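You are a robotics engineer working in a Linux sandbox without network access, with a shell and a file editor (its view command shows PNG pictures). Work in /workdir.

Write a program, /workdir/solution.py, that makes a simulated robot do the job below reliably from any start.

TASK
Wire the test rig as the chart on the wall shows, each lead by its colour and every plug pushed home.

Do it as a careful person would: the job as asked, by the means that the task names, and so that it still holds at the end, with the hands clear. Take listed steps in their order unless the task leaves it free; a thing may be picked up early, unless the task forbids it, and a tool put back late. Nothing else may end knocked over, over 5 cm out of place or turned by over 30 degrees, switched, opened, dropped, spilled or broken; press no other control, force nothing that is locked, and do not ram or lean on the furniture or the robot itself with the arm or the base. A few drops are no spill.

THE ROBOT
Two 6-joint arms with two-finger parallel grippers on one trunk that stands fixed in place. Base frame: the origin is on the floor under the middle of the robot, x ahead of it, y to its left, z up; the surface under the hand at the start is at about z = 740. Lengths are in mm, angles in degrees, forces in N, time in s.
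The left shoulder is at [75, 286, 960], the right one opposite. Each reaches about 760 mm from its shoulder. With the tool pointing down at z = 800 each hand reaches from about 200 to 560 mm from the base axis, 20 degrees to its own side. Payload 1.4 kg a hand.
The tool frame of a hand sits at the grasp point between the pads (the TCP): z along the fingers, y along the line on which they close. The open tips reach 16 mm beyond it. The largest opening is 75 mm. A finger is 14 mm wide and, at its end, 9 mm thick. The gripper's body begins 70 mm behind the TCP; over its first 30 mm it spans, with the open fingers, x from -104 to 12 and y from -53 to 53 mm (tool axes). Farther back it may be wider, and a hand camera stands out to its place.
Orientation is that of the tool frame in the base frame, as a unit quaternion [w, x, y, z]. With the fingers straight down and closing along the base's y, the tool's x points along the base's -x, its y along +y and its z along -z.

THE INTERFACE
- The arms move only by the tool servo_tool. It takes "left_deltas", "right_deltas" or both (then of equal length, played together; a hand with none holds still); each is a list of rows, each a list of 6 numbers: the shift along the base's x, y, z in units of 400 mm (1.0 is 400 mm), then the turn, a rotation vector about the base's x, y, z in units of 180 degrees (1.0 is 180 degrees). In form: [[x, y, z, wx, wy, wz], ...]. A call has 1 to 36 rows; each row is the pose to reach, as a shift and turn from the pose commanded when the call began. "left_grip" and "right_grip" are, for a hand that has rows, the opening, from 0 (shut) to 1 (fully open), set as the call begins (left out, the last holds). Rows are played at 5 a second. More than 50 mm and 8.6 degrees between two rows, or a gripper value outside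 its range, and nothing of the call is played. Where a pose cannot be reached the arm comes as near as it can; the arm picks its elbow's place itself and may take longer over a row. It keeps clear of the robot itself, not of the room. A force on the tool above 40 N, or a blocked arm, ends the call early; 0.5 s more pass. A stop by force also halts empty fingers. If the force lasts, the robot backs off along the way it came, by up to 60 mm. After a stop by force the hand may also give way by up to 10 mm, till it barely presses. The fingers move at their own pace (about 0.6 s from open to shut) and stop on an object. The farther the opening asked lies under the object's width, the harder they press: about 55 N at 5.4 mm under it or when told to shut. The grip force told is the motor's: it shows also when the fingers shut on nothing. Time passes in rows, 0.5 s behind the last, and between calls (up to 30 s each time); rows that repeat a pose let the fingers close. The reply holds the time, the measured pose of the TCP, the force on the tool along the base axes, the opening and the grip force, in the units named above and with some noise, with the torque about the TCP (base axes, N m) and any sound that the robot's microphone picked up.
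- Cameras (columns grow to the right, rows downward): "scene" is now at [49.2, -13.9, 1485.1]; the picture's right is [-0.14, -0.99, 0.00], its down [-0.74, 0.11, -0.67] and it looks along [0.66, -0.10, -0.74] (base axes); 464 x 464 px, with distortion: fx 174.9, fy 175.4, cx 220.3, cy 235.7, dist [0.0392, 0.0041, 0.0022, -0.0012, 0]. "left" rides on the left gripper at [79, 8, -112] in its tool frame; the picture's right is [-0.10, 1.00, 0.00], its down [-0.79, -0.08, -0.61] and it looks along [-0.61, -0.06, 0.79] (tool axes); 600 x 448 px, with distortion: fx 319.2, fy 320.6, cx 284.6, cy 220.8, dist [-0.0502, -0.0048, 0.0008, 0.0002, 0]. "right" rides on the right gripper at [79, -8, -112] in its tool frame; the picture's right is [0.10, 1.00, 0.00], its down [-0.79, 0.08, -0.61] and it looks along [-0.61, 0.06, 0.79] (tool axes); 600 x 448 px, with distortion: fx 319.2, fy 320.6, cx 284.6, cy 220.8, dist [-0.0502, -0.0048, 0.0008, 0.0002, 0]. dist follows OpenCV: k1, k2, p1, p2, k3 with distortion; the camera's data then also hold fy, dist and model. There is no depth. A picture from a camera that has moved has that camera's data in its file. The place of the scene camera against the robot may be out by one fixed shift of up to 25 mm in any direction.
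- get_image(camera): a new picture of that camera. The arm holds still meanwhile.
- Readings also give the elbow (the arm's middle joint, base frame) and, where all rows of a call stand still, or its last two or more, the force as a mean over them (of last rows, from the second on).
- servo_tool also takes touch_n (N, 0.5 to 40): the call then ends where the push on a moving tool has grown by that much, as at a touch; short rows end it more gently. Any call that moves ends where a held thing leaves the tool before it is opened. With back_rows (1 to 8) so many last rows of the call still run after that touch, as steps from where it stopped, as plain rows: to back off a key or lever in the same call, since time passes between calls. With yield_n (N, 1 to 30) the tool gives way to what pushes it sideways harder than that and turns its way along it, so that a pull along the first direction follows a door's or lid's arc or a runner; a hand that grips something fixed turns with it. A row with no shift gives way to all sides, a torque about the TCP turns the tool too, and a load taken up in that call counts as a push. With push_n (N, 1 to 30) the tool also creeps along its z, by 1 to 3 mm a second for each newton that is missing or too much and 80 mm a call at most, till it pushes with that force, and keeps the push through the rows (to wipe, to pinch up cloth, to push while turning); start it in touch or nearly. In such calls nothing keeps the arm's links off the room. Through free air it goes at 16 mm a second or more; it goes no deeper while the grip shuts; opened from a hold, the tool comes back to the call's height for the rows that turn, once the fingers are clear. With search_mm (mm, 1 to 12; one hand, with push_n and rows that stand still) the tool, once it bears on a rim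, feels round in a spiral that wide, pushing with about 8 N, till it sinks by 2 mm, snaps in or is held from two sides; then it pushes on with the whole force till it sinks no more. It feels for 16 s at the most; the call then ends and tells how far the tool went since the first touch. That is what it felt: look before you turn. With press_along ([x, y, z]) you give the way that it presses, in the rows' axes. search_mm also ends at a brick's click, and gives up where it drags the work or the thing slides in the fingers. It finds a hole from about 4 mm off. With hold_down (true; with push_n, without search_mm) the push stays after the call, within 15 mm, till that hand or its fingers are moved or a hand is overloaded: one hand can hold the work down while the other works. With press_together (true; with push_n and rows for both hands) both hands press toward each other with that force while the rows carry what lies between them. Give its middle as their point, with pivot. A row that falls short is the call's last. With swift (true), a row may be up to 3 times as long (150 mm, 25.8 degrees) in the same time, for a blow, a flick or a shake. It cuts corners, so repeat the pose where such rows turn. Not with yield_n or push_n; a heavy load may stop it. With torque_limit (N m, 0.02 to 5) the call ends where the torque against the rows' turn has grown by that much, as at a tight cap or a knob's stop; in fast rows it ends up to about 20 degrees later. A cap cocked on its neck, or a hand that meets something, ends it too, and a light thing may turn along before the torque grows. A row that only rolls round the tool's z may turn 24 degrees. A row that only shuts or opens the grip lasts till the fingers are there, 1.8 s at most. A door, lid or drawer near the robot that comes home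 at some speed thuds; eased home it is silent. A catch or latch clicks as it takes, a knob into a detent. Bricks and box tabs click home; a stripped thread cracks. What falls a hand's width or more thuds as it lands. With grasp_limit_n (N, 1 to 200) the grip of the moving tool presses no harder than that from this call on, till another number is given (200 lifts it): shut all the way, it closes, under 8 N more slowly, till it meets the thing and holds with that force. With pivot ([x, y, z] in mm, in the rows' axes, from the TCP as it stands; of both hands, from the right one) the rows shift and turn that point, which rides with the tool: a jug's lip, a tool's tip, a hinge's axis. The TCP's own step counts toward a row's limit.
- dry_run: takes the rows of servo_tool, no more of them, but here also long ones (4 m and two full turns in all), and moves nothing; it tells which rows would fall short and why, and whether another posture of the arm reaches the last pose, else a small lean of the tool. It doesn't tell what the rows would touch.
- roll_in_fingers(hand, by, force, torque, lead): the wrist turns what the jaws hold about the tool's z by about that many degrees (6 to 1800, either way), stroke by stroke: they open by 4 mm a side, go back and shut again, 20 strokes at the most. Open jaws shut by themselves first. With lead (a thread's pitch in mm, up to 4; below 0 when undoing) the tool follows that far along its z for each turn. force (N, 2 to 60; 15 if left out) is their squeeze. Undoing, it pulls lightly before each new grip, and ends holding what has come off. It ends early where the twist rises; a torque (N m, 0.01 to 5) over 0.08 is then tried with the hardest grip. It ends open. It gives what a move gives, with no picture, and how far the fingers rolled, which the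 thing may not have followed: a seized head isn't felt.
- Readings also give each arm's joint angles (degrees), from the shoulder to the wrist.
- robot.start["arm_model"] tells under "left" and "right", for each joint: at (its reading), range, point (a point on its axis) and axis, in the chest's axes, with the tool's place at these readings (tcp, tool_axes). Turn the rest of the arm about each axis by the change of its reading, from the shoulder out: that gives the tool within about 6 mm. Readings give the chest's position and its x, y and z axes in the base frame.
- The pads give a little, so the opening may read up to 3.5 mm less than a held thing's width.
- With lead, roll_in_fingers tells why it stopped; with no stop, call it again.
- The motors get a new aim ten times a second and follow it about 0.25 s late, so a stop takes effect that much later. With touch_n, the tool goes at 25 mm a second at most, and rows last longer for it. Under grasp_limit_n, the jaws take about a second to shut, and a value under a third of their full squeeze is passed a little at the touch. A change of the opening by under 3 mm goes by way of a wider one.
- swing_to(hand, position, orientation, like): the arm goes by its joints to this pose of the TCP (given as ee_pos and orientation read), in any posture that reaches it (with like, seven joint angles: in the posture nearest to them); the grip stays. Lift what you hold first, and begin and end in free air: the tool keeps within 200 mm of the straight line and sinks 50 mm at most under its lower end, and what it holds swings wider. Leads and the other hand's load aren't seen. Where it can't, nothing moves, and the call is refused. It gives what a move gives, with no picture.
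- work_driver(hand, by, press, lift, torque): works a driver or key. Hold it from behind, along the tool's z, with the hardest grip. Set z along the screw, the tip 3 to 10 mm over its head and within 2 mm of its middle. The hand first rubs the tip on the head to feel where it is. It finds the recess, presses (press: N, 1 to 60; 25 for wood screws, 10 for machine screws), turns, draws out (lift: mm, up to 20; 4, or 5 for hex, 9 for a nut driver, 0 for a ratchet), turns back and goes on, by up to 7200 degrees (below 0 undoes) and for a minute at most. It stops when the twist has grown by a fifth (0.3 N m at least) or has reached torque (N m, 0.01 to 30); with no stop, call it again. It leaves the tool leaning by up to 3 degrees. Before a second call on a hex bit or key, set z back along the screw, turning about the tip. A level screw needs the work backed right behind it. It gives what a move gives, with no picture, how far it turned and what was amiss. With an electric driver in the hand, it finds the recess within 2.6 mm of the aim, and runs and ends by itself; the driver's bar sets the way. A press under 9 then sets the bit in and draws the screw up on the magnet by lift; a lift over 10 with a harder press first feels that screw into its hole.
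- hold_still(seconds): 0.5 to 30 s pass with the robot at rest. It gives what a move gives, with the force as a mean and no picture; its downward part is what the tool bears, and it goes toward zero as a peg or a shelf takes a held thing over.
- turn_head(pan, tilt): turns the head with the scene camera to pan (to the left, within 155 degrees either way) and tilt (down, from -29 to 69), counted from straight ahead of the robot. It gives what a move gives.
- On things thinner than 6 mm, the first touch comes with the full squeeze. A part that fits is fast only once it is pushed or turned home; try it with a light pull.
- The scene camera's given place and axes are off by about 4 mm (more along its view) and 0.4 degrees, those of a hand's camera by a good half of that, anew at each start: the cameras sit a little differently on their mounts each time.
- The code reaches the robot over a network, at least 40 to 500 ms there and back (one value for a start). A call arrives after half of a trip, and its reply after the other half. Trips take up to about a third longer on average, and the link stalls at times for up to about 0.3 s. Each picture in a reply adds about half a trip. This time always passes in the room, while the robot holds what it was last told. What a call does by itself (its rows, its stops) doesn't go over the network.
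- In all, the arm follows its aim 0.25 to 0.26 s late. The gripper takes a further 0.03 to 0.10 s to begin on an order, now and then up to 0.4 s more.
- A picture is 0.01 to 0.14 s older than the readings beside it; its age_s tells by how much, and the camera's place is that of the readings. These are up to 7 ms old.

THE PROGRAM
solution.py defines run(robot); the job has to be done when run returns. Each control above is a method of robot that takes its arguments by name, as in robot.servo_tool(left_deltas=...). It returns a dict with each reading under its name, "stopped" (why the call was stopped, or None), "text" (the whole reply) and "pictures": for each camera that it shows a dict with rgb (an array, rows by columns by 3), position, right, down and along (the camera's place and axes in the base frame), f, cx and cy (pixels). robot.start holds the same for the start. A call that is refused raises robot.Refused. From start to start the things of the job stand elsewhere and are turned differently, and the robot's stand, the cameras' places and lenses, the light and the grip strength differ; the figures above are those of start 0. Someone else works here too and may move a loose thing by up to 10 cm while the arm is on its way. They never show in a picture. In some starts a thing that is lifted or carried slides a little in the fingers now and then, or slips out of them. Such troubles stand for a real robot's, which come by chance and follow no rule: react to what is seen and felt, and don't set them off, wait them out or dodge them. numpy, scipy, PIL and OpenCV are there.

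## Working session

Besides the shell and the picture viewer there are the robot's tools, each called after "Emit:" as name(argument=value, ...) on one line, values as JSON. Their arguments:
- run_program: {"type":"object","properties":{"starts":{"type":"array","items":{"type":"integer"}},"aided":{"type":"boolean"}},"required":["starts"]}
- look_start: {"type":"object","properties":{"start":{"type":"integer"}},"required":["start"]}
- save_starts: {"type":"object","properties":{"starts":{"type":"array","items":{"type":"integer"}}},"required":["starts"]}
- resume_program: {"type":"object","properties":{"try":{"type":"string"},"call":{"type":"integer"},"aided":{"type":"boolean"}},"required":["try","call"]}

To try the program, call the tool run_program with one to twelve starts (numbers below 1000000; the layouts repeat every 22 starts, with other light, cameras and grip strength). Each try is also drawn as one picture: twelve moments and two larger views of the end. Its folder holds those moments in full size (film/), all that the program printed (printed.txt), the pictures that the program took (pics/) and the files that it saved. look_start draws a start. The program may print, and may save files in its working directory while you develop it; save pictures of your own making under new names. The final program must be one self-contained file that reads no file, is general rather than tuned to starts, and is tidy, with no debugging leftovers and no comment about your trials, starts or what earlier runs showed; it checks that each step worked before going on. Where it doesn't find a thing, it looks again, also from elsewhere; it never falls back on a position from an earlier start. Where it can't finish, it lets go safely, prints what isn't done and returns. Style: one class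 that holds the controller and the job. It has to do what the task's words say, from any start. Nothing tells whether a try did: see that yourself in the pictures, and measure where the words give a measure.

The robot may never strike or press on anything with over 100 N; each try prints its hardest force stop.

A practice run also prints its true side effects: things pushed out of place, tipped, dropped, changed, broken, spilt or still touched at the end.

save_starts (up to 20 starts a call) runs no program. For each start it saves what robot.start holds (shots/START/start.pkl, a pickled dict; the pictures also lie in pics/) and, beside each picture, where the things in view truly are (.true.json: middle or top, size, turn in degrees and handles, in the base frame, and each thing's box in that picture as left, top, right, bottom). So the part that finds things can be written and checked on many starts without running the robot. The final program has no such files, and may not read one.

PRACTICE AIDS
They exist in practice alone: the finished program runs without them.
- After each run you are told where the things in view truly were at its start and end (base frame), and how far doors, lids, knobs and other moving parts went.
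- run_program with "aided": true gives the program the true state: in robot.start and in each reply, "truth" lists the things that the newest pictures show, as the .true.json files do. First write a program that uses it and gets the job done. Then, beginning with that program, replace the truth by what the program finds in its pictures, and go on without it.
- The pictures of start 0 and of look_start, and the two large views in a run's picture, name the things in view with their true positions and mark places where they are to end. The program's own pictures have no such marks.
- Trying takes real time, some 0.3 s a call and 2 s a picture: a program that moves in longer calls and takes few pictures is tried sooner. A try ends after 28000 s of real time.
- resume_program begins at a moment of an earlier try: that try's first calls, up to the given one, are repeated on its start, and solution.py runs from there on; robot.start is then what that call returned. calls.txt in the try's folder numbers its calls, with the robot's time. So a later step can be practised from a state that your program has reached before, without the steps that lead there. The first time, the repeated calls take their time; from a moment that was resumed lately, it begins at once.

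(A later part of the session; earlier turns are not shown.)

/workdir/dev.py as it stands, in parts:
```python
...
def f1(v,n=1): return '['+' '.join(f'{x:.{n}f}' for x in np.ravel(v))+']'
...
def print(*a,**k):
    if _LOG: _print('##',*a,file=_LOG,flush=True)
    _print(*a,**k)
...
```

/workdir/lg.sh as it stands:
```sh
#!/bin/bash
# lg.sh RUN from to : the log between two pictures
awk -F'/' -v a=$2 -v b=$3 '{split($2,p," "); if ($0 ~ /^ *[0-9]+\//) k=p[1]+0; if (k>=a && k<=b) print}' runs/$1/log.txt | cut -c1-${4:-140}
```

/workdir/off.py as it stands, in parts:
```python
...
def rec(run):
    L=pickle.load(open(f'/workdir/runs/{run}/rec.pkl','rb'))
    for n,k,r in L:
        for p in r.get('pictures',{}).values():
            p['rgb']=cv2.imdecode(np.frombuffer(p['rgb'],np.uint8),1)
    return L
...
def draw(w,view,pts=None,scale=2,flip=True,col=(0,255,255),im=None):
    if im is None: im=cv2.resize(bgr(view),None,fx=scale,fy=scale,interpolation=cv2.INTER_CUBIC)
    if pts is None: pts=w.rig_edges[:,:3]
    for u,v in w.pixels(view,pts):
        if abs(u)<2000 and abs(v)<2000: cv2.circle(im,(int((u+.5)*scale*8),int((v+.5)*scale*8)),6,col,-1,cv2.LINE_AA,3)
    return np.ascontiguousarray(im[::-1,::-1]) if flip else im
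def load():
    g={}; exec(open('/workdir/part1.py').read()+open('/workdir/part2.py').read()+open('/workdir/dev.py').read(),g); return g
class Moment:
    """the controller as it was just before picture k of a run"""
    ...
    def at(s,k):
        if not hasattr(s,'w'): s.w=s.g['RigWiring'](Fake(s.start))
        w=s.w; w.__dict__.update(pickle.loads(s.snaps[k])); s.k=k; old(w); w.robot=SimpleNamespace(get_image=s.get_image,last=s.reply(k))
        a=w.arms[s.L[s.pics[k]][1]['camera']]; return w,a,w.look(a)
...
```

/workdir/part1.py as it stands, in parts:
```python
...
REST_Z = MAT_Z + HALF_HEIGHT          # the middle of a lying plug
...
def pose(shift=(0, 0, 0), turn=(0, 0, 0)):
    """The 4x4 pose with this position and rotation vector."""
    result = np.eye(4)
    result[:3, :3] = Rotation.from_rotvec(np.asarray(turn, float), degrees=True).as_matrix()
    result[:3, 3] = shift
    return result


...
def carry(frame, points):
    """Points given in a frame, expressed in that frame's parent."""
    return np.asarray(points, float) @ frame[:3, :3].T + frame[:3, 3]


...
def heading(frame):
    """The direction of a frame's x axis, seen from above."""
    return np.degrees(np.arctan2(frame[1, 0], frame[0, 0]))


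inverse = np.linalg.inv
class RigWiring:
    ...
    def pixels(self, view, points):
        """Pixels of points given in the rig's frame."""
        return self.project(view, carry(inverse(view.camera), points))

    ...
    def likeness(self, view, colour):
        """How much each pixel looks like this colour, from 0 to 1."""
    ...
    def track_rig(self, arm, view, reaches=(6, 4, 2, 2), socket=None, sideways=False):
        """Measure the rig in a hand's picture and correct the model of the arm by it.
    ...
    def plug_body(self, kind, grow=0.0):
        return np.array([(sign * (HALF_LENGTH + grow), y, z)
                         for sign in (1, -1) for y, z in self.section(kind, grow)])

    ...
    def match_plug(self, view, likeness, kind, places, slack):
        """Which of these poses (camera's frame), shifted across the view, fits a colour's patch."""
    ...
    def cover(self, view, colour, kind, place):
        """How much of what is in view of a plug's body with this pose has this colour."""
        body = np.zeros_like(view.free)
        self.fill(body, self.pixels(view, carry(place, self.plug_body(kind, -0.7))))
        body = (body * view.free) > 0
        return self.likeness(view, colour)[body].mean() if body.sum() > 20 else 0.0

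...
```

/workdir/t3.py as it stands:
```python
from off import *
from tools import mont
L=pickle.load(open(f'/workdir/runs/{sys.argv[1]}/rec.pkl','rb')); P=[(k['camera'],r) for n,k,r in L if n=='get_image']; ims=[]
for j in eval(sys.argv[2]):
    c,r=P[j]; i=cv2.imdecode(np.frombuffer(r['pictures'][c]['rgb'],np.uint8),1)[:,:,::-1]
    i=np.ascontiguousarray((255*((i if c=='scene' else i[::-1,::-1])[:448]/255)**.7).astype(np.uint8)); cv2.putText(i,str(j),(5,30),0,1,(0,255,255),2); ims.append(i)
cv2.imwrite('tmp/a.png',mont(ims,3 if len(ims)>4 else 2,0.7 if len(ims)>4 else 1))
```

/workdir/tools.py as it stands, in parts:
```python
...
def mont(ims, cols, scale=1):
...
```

View /workdir/tmp/a.png

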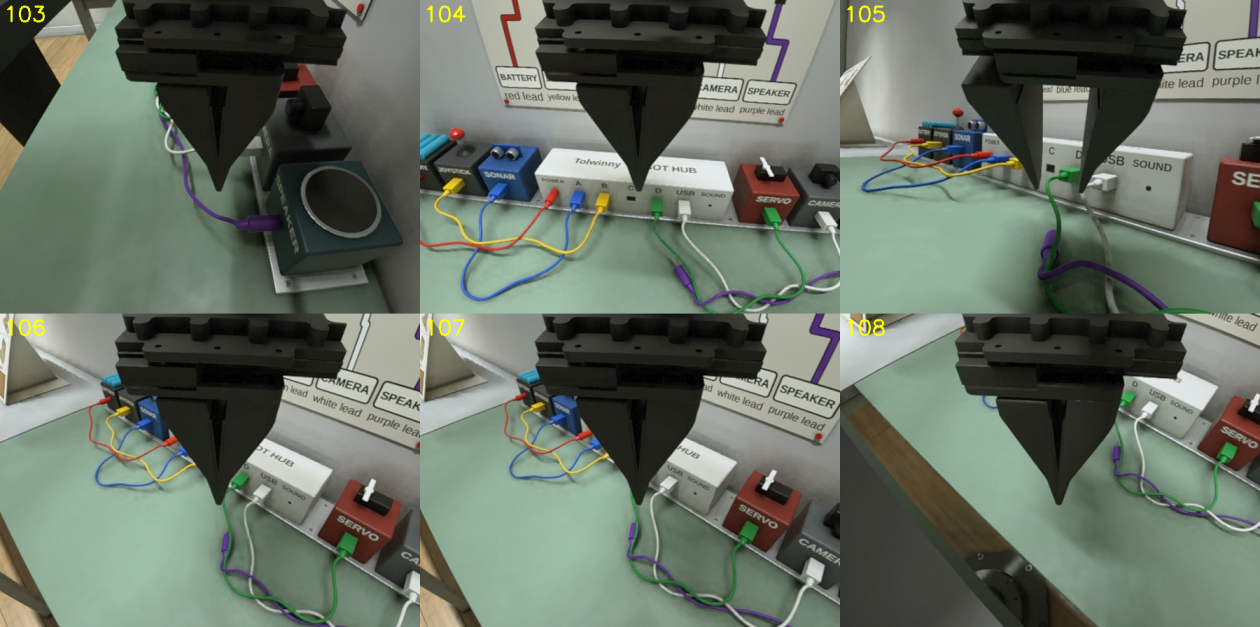

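```bash
cd /workdir; for f in runs/02[34]_start*/log.txt; do echo $f | cut -c6-17; grep ' base ' $f | sed 's/np.float64([0-9.]*)//g; s/[()\x27,]//g; s/.*{//; s/\[\[/[/g; s/ \]/ /g' ; grep ===== $f | awk '{printf "%s ", $(NF-4)}'; echo; done
```

```text
023_start0/l
red: [-206 52] -86  [-222 404] 93  yellow: [-159 56] -86  [-187 405] 95  green: [-227 -348] -84  [-261 1] 95  blue: [-78 35] -92  [-76 387] 88  purple: [-138 -386] -104  [-60 -44] 76  white: [-145 -61] 84  [-181 -410] -96 }
SONAR A JOYSTICK B BATTERY POWER SPEAKER SOUND CAMERA USB SERVO D 
023_start10/
red: [-208 412] 89  [-205 59] -90  yellow: [-153 47] -85  [-175 401] 93  green: [-211 -55] 81  blue: [-39 -65] -80  [-92 283] 98  purple: [-51 -413] -84  [-86 -63] 96  white: [-110 37] 101  [-38 -308] -81 }
SONAR SONAR A JOYSTICK B B BATTERY POWER SPEAKER SPEAKER SOUND SOUND CAMERA USB SERVO D D SONAR B D D 
023_start2/l
red: [-257 47] -94  [-240 398] 87  yellow: [-144 43] -105  [-59 383] 75  green: [-255 -26] 95  [-223 -376] -85  blue: [-56 54] -84  [-102 401] 97  purple: [-53 -383] -85  [-75 -33] 94  white: [-153 -393] -94  [-138 -42] 87 }
SONAR A JOYSTICK B BATTERY POWER SPEAKER SOUND CAMERA USB SERVO D 
023_start3/l
red: [-203 -42] -90  [-208 310] 89  yellow: [-65 -18] -94  [-37 331] 86  green: [-250 -54] 90  [-247 -406] -91  blue: [-132 403] 101  [-65 59] -80  purple: [-132 -44] 100  [-61 -388] -80  white: [-167 -329] -89  [-168 21] 90 }
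JOYSTICK B SONAR SONAR A A BATTERY POWER SPEAKER SPEAKER SOUND CAMERA USB SERVO D SONAR SONAR A A SPEAKER 
023_start4/l
red: [-183 43] -81  [-240 392] 96  yellow: [-153 409] 90  [-146 56] -88  green: [-258 -17] 98  [-202 -363] -82  blue: [-104 69] -94  [-81 418] 87  purple: [-68 -358] -93  [-56 -7] 87  white: [-147 -368] -87  [-163 -18] 91 }
SONAR A JOYSTICK B BATTERY POWER SPEAKER SPEAKER SOUND CAMERA USB SERVO D 
023_start8/l
red: [-268 314] 100  [-206 -33] -82  yellow: [-151 65] -96  [-46 394] 74  green: [-255 -63] 96  [-207 -414] -82  blue: [-106 411] 91  [-58 60] -84  purple: [-102 23] 89  [-95 -328] -87  white: [-69 -33] 96  [-33 -382] -84 }
SONAR A JOYSTICK B B BATTERY POWER CAMERA CAMERA USB SPEAKER SPEAKER SOUND SERVO D B 
024_start11/
red: [-269 384] 99  [-214 38] -82  yellow: [-179 384] 88  [-179 31] -91  green: [-220 -399] -82  [-268 -50] 98  blue: [-62 347] 90  [-55 -4] -87  purple: [-143 -49] 102  [-67 -392] -79  white: [-173 -389] -87  [-192 -38] 93 }
SONAR A JOYSTICK B BATTERY BATTERY POWER SPEAKER SOUND CAMERA USB SERVO D D BATTERY BATTERY D D POWER 
024_start12/
red: [-259 -0] -94  [-232 350] 85  yellow: [-192 382] 88  [-193 31] -90  green: [-210 -66] 88  [-217 -418] -92  blue: [-134 375] 87  [-145 23] -93  purple: [-131 -309] -97  [-79 40] 82  white: [-163 -48] 108  [-49 -380] -72 }
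SONAR A JOYSTICK B BATTERY POWER SPEAKER SOUND CAMERA CAMERA USB SERVO D CAMERA CAMERA 
024_start13/
red: [-247 -37] -93  [-233 315] 88  yellow: [-158 32] -85  [-181 384] 93  green: [-201 -60] 83  [-248 -409] -95  blue: [-60 42] -90  [-66 392] 91  purple: [-79 -410] -86  [-90 -59] 90  white: [-205 -410] -99  [-144 -63] 79 }
SONAR A JOYSTICK B BATTERY POWER SPEAKER SOUND CAMERA USB SERVO SERVO D SERVO SERVO 
024_start14/
red: [-272 51] -95  [-245 402] 85  yellow: [-49 -3] -73  [-144 335] 106  green: [-206 -395] -85  [-229 -45] 95  blue: [-102 40] -93  [-69 388] 85  purple: [-101 -420] -88  [-111 -69] 92  white: [-149 -357] -89  [-153 -7] 89 }
SONAR A JOYSTICK B BATTERY BATTERY POWER POWER SPEAKER SOUND CAMERA USB SERVO D D BATTERY BATTERY POWER POWER 
024_start5/l
red: [-248 418] 86  [-265 69] -93  yellow: [-175 59] -95  [-145 407] 84  green: [-261 -14] 87  [-272 -366] -93  blue: [-97 42] -96  [-60 390] 85  purple: [-137 -53] 99  [-74 -399] -80  white: [-167 -362] -88  [-176 -11] 90 }
SONAR A JOYSTICK B BATTERY POWER SPEAKER SOUND CAMERA USB SERVO D 
024_start6/l
red: [-253 64] -92  [-250 412] 88  yellow: [-161 42] -85  [-187 392] 93  green: [-261 -32] 95  [-232 -383] -85  blue: [-102 57] -83  [-134 407] 96  purple: [-73 -423] -90  [-80 -71] 89  white: [-162 -428] -91  [-146 -77] 87 }
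SONAR A JOYSTICK B BATTERY BATTERY POWER POWER SPEAKER SOUND CAMERA USB SERVO D D BATTERY BATTERY POWER POWER D D 
024_start7/l
red: [-202 13] -84  [-241 363] 96  yellow: [-153 414] 87  [-166 64] -93  green: [-222 -404] -92  [-215 -52] 88  blue: [-60 21] -85  [-97 369] 96  purple: [-238 15] 96  [-204 -336] -84  white: [-161 -409] -108  [-57 -74] 73 }
SONAR A JOYSTICK B BATTERY POWER CAMERA USB SERVO D SPEAKER SOUND SOUND SOUND SOUND 
024_start9/l
red: [-154 6] -96  [-227 331] 125  yellow: [-190 49] -92  [-174 396] 88  green: [-215 -59] 87  [-235 -410] -93  blue: [-115 58] -96  [-72 407] 84  purple: [-137 -387] -94  [-112 -36] 86  white: [-41 -58] 88  [-62 -409] -88 }
SONAR A JOYSTICK B BATTERY BATTERY POWER CAMERA USB SPEAKER SOUND SERVO D 
```

```bash
cd /workdir; python - <<'E'
import cv2,glob,numpy as np
from tools import mont
ims=[]
for n in range(22):
    i=cv2.imread(glob.glob(f'shots/{n}/pics/*scene.png')[0]); i=cv2.resize(i[170:330,70:380],None,fx=1.25,fy=1.25,interpolation=cv2.INTER_CUBIC); cv2.putText(i,str(n),(5,30),0,1,(0,255,255),2); ims.append(i)
cv2.imwrite('tmp/b.png',mont(ims,4,1))
E
```

```text
(no output)
```

View /workdir/tmp/b.png

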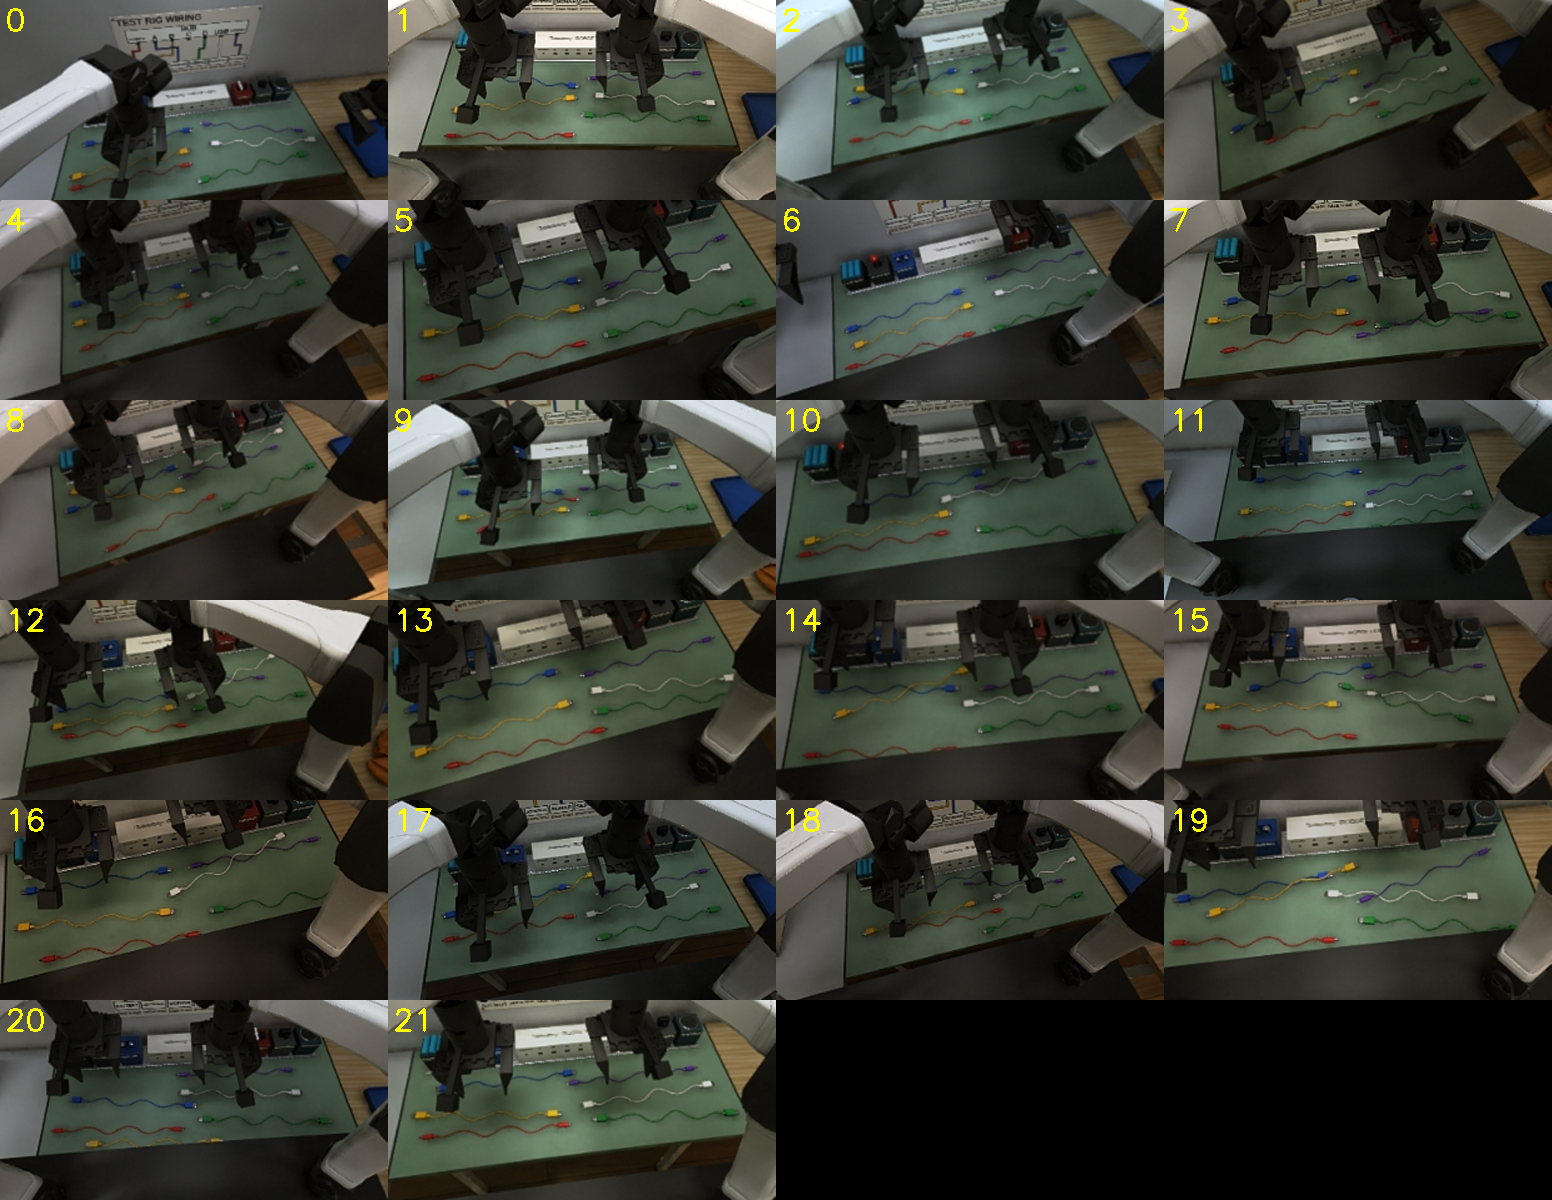

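```bash
cd /workdir; cat > t48.py <<'E'
from off import *
g=load(); globals().update(g)
from tools import mont
M=Moment('024_start7',g); ims=[]
for k in (105,109,112,114):
    w,a,v=M.at(k); w.track_rig(a,v); plug=w.loose['purple'][0]
    L=w.likeness(v,'purple'); pt=np.r_[plug.place[:2,3],REST_Z]
    places=[inverse(v.camera)@pose(pt,(0,0,y)) for y in heading(plug.place)+np.arange(-18,19,6)]
    s,p=w.match_plug(v,L,'jack',places,13.); p=v.camera@p
    print(k,f1(plug.place[:3,3]),round(heading(plug.place)),'score',round(s,2),f1(p[:3,3]),round(heading(p)),'cover',w.cover(v,'purple','jack',plug.place),w.cover(v,'purple','jack',p))
    im=draw(w,v,carry(plug.place,w.plug_body('jack')),scale=3,flip=False); im=draw(w,v,carry(p,w.plug_body('jack')),scale=3,flip=False,im=im,col=(0,0,255))
    u,vv=(w.pixels(v,plug.place[:3,3])*3).astype(int); sl=np.s_[max(vv-170,0):max(vv-170,0)+340,u-170:u+170]
    ims+=[im[sl][::-1,::-1],cv2.resize(np.dstack([L*255]*3).astype(np.uint8),None,fx=3,fy=3)[sl][::-1,::-1]]
cv2.imwrite('tmp/a.png',mont(ims,4,1))
E
python t48.py
```

```text
105 [-93.1 -80.9 -37.3] 33 score 0.4 [-92.9 -80.5 -32.9] 27 cover 0.44582573 0.49758852
109 [-93.1 -80.7 -37.2] 32 score 0.4 [-92.6 -80.6 -32.9] 26 cover 0.4818647 0.48937672
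112 [-93.4 -81.2 -37.2] 33 score 0.49 [-94.1 -80.3 -36.5] 27 cover 0.5320831 0.5852731
114 [-93.1 -81.0 -37.1] 31 score 0.41 [-93.8 -77.6 -26.1] 31 cover 0.48813418 0.3934795
```

View /workdir/tmp/a.png

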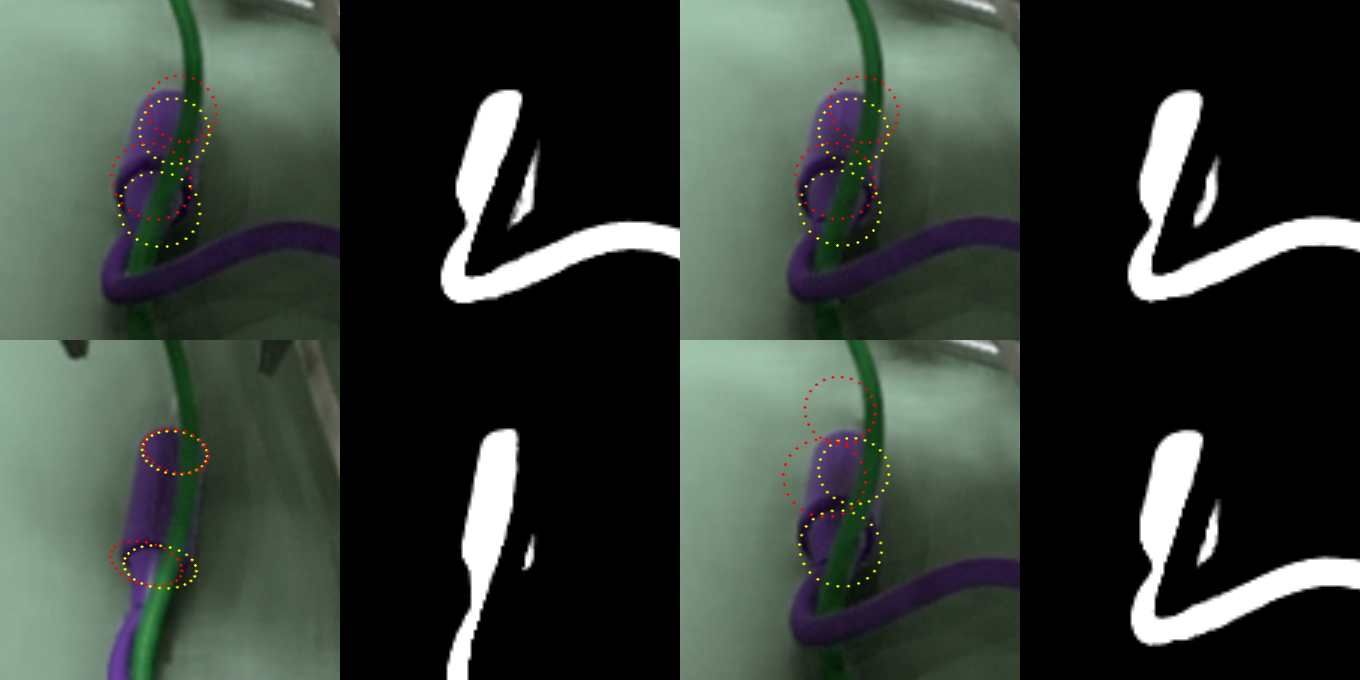

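```bash
cd /workdir; ./lg.sh 024_start9 41 50 170 | grep -v push; python t34.py 024_start9 024_start5 024_start7 024_start13 | cut -c1-260; ./lg.sh 024_start5 50 56 150
```

```text
 128/ 41   rig 0.92 615 [-0.1 -0.1 -0.2 0.0 0.0 -0.0]
 128/ 41   held 0.95 75 [-0.2 -0.3 -0.2]
 128/ 41   before [-6.2 0.9 5.1]
 133/ 41   trimmed [1.0 -0.3 2.7] T[532 -10 785] -92.0 91
 136/ 41   heard snap
 141/ 42   gap B [(0.1, 0.79), (0.1, 0.79), (0.1, 0.77), (4.9, 0.49), (10.6, 0.36)] cover 0.99 rig 0.65 T[545 -9 782] -91.0 89
 141/ 42   inspect B [-20 -23 -78] 0.65 194 [-0.1 -1.5 -0.3 -0.1 -0.2 -0.1]
 141/ 42 ===== red BATTERY clock 310.9 real 463
 143/ 43 seen red [-227 331] [('[-153 -5]', -87, np.float64(1.09)), ('[-228 329]', 126, np.float64(1.0))]
 143/ 43 turning red
 145/ 44   with left hold [0 0 -12] to [-120 342] 40
 147/ 45   hover [-229.1 330.8 -35.9] 127 1.15 0.92
 149/ 46   at 14 [-228.9 330.8 -35.3] 128 0.82 miss [1.0 0.1 13.1]
 151/ 47   at 0 [-228.7 331.3 -35.3] 127 0.87 miss [1.5 1.8 1.0]
## red plug for BATTERY: the arm was stopped: stopped in row 1 (left hand): the force on the tool passed its limit at 40 N (the readings are from after the stop); the com
 155/ 47 ===== red BATTERY clock 339.3 real 498
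 157/ 48 seen red [-228 329] [('[-231 330]', 119, np.float64(1.14))]
 157/ 48 turning red
 159/ 49   with left hold [0 15 0] to [-120 342] 40
 161/ 50   hover [-232.1 333.0 -36.9] 119 1.14 0.9
9 152 47 l 6  row 1 : the force on the tool passed its limit at 40 N (th | from [329 280 759] yaw 120 lean -3 to [329 280 759] yaw 120 lean -3 | at [328 280 759] yaw 120 lean -3 q [-7 20 0 141 20 86 113]
5 166 51 l 21  row 15 :  (hand on something outside) | from [480 224 795] yaw -4 lean 34 to [481 224 795] yaw -4 lean 33 | at [479 223 796] yaw -4 lean 33 q [14 29 0 117 2 100 5]
5 181 53 l 22  row 17 :  (hand on something outside) | from [479 224 798] yaw -4 lean 35 to [480 225 798] yaw -4 lean 34 | at [480 224 799] yaw -4 lean 34 q [13 28 0 118 0 99 5]
7 165 51 l 21  row 15 :  (hand on something outside) | from [480 321 797] yaw -1 lean 36 to [480 320 797] yaw -1 lean 35 | at [478 322 798] yaw -1 lean 34 q [-3 26 0 121 -2 88 -4]
7 178 53 l 21  row 16 :  (hand on something outside) | from [480 320 797] yaw -1 lean 37 to [480 319 798] yaw -1 lean 36 | at [478 321 798] yaw -1 lean 36 q [-3 26 0 123 -5 88 -4]
13 99 33 l 21  row 16 :  (hand on something outside) | from [430 190 794] yaw 0 lean 34 to [431 190 794] yaw 0 lean 33 | at [429 189 794] yaw 1 lean 33 q [19 22 0 128 -2 99 17]
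13 324 95 r 9 right hand out of reach, approached as far as the arm can: row 5 (row 5: the arm would mee | from [210 -496 806] yaw -97 lean 46 to [208 -494 773] yaw -97 lean 45 | at [209 -494 785] yaw -97 lean 45 q [-34 4 0 162 -11 129 54]
13 332 97 r 9 right hand out of reach, approached as far as the arm can: row 5 (row 5: the arm would mee | from [208 -497 807] yaw -97 lean 45 to [208 -495 774] yaw -96 lean 45 | at [209 -494 785] yaw -96 lean 45 q [-34 4 0 162 -12 128 53]
13 366 107 r 9 right hand out of reach, approached as far as the arm can: row 5 (row 5: the arm would mee | from [234 -391 806] yaw -113 lean 14 to [233 -390 771] yaw -111 lean 13 | at [232 -391 783] yaw -112 lean 14 q [-29 1 0 153 22 104 83]
 158/ 50   rig 0.87 358 [0.0 -1.2] [-1.2 0.1 -1.0 0.1 0.2 -0.1]
 160/ 51   rig 0.73 245 [-0.1 0.2 0.1 0.0 -0.0 0.0]
 160/ 51   held 1.0 44 [-0.2 -0.1 1.6]
 160/ 51   before [-6.5 -1.1 1.1]
 162/ 51   push 0.0 [0.3 -0.2 4.8] T[483 222 788] -90.0 89
 162/ 51   trimmed [0.3 -0.2 4.8] T[483 222 788] -90.0 89
 163/ 51   push 3.5 [1.2 0.4 4.6] T[484 221 789] -90.0 89
 164/ 51   push 3.5 [5.3 1.3 -0.9] T[488 222 783] -90.0 87
 165/ 51   push 17.5 [8.3 1.4 -1.1] T[491 222 783] -90.0 86
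## While pushing: the arm was stopped: stopped in row 15 (left hand): the arm was blocked (hand on something outside); the commanded pose is now the m
 168/ 51   push 3.5 [8.0 0.9 -0.5] T[491 222 784] -90.0 86
 170/ 52   rig 0.78 329 [0.0 -0.5] [-0.5 0.2 -0.5 0.1 0.1 -0.1]
 172/ 53   rig 0.76 260 [0.0 0.2 -0.1 0.0 -0.0 0.1]
 172/ 53   held 1.0 48 [0.1 -1.1 5.8]
 172/ 53   before [-4.9 -0.7 0.2]
 173/ 53   push 0.0 [0.8 -0.8 3.9] T[483 221 789] -90.0 84
 177/ 53   trimmed [-0.3 -1.0 3.2] T[483 221 788] -91.0 84
 178/ 53   push 3.5 [0.7 -0.7 3.9] T[484 221 789] -91.0 84
 179/ 53   push 3.5 [4.9 1.3 -0.3] T[488 222 785] -91.0 82
 180/ 53   push 17.5 [6.8 1.5 -0.5] T[490 222 785] -91.0 81
## While pushing: the arm was stopped: stopped in row 17 (left hand): the arm was blocked (hand on something outside); the commanded pose is now the m
 183/ 53   push 3.5 [8.4 0.7 0.5] T[491 222 786] -92.0 79
 187/ 54   gap BATTERY [(3.2, 0.68), (3.2, 0.59), (3.8, 0.61), (3.9, 0.69), (9.0, 0.47)] cover 1.0 rig 0.87 T[491 222 782] -90.0 89
 187/ 54   inspect BATTERY [0 0 80] 0.87 205 [-0.6 1.7 -0.4 0.1 0.1 0.2]
 191/ 55   width 11.1 53.3
 192/ 55   push 3.5 [6.0 0.2 -0.2] T[491 222 782] -88.0 89
 193/ 55   heard snap
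 193/ 55   push 17.5 [9.3 0.7 -0.1] T[494 222 782] -90.0 90
 194/ 55   push 3.5 [9.3 0.5 0.0] T[494 222 782] -90.0 90
 198/ 56   gap BATTERY [(0.2, 0.78), (0.5, 0.72), (0.5, 0.75), (7.6, 0.45), (10.4, 0.3)] cover 1.0 rig 0.85 T[494 222 782] -90.0 90
 198/ 56   inspect BATTERY [0 0 80] 0.85 200 [-0.3 1.1 -0.2 0.1 0.1 0.1]
 198/ 56 ===== red POWER clock 445.6 real 635
```

```bash
cd /workdir; for f in runs/02[34]_start*/log.txt; do awk -v f=$f '/taking/{t=$0} /While pushing/{print substr(f,6,12),t}' $f; done; cat runs/02[34]_start*/log.txt | grep taking | sed 's/.*\[//' | awk '{print $2}' | sort | uniq -c; python - <<'E'
from off import *
L=pickle.load(open('runs/024_start9/rec.pkl','rb'))
for n,k,r in L[146:157]:
    if 'left_ft_force' in r: print(n,r['left_ee_pos'],r['left_ft_force'],r['left_torque'],r['left_grip_width'],r['left_joint angles'], len(k.get('left_deltas',[])), np.array(k.get('left_deltas',[[0]*6]))[0]*400)
print(L[152][2]['text'])
E
python t3.py 024_start9 "[46,47]"
```

```text
024_start13/   81/ 28 taking yellow left [-3 -35 -10]
024_start5/l  148/ 46 taking red left [-3 -35 -10]
024_start5/l  148/ 46 taking red left [-3 -35 -10]
024_start6/l  367/103 taking green right [0 -45 0]
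024_start7/l  148/ 46 taking red left [-3 -35 -10]
024_start7/l  148/ 46 taking red left [-3 -35 -10]
      4 -35
      9 -40
    168 -45
servo_tool [331.4, 281.2, 803.5] [-1.1, 0.8, 1.8] [0.01, 0.06, 0.01] 25.8 [-6.6, 11.2, 0.0, 137.4, 31.3, 86.8, 112.0] 29 [-5.09  0.88  0.12  1.07  0.18  4.85]
servo_tool [330.1, 280.5, 771.0] [-0.3, 1.0, 2.7] [0.04, 0.03, -0.05] 25.8 [-6.6, 17.5, 0.0, 139.9, 22.4, 86.6, 112.5] 7 [-1.67 -1.98 -4.69 -1.45 -0.07  0.81]
servo_tool [328.7, 280.3, 758.7] [-0.5, 2.0, 5.0] [-0.01, 0.1, -0.08] 25.8 [-6.5, 20.0, 0.0, 140.7, 19.3, 86.6, 113.0] 5 [-0.6  -0.88 -3.76  0.11  0.07  0.4 ]
servo_tool [327.9, 279.9, 759.2] [0.4, 0.4, 0.0] [-0.03, -0.03, -0.01] 19.3 [-6.6, 20.0, 0.0, 140.6, 19.7, 86.5, 113.0] 6 [0. 0. 0. 0. 0. 0.]
swing_to [327.9, 280.2, 759.2] [0.1, -1.4, 0.5] [0.03, -0.01, -0.01] 19.3 [-6.6, 20.0, 0.0, 140.6, 19.7, 86.5, 113.0] 0 [0 0 0 0 0 0]
servo_tool [327.9, 280.3, 759.2] [0.5, 0.4, 0.0] [-0.01, 0.01, 0.01] 30.2 [-6.7, 20.0, 0.0, 140.6, 19.7, 86.5, 113.0] 4 [ 0.  0.  0. -0.  0. -0.]
servo_tool [330.6, 280.4, 844.8] [-0.2, -2.1, -2.9] [0.02, -0.04, 0.02] 30.2 [-6.7, 4.4, 0.0, 133.4, 42.3, 86.4, 113.1] 9 [ 6.52  0.75  9.44  0.25 -2.2  -0.01]
servo_tool [313.9, 259.1, 921.5] [-3.2, 0.8, -2.3] [-0.03, -0.05, 0.06] 0.3 [0.8, 5.8, 0.0, 112.5, 62.3, 86.8, 39.8] 20 [-2.03 -1.15 -3.02  0.5   2.67 -5.5 ]
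clock: 334.0
left_ee_pos: [327.9, 279.9, 759.2]
left_orientation: [0.026, 0.864, -0.503, 0.016]
left_ft_force: [0.4, 0.4, 0.0]
left_mean force: [-2.53, 1.27, 8.71]
left_torque: [-0.03, -0.03, -0.01]
left_grip_width: 19.3
left_finger_force: 0.1
left_joint angles: [-6.6, 20.0, 0.0, 140.6, 19.7, 86.5, 113.0]
left_elbow: [169.3, 312.1, 1207.2]
right_ee_pos: [234.6, -482.0, 1005.4]
right_orientation: [-0.027, -0.053, 0.998, 0.002]
right_ft_force: [0.6, 1.0, -0.1]
right_mean force: [0.21, 0.41, 0.26]
right_torque: [0.01, 0.0, 0.01]
right_grip_width: 0.0
right_finger_force: 41.3
right_joint angles: [-38.0, 4.5, 0.0, 94.8, 83.3, 91.9, -44.0]
right_elbow: [91.5, -323.6, 1221.7]
left joints allow a turn about the tool's z of: [240.0, 0.0]
chest position: [0.1, -0.0, 960.0]
chest axes: [[1.0, 0.0, 0.0], [0.0, 1.0, 0.0], [0.0, 0.0, 1.0]]
head pan, tilt: [0.0, 55.0]
stops so far: 1, the hardest at 40 N
stopped in row 1 (left hand): the force on the tool passed its limit at 40 N (the readings are from after the stop); the commanded pose is now the measured one
```

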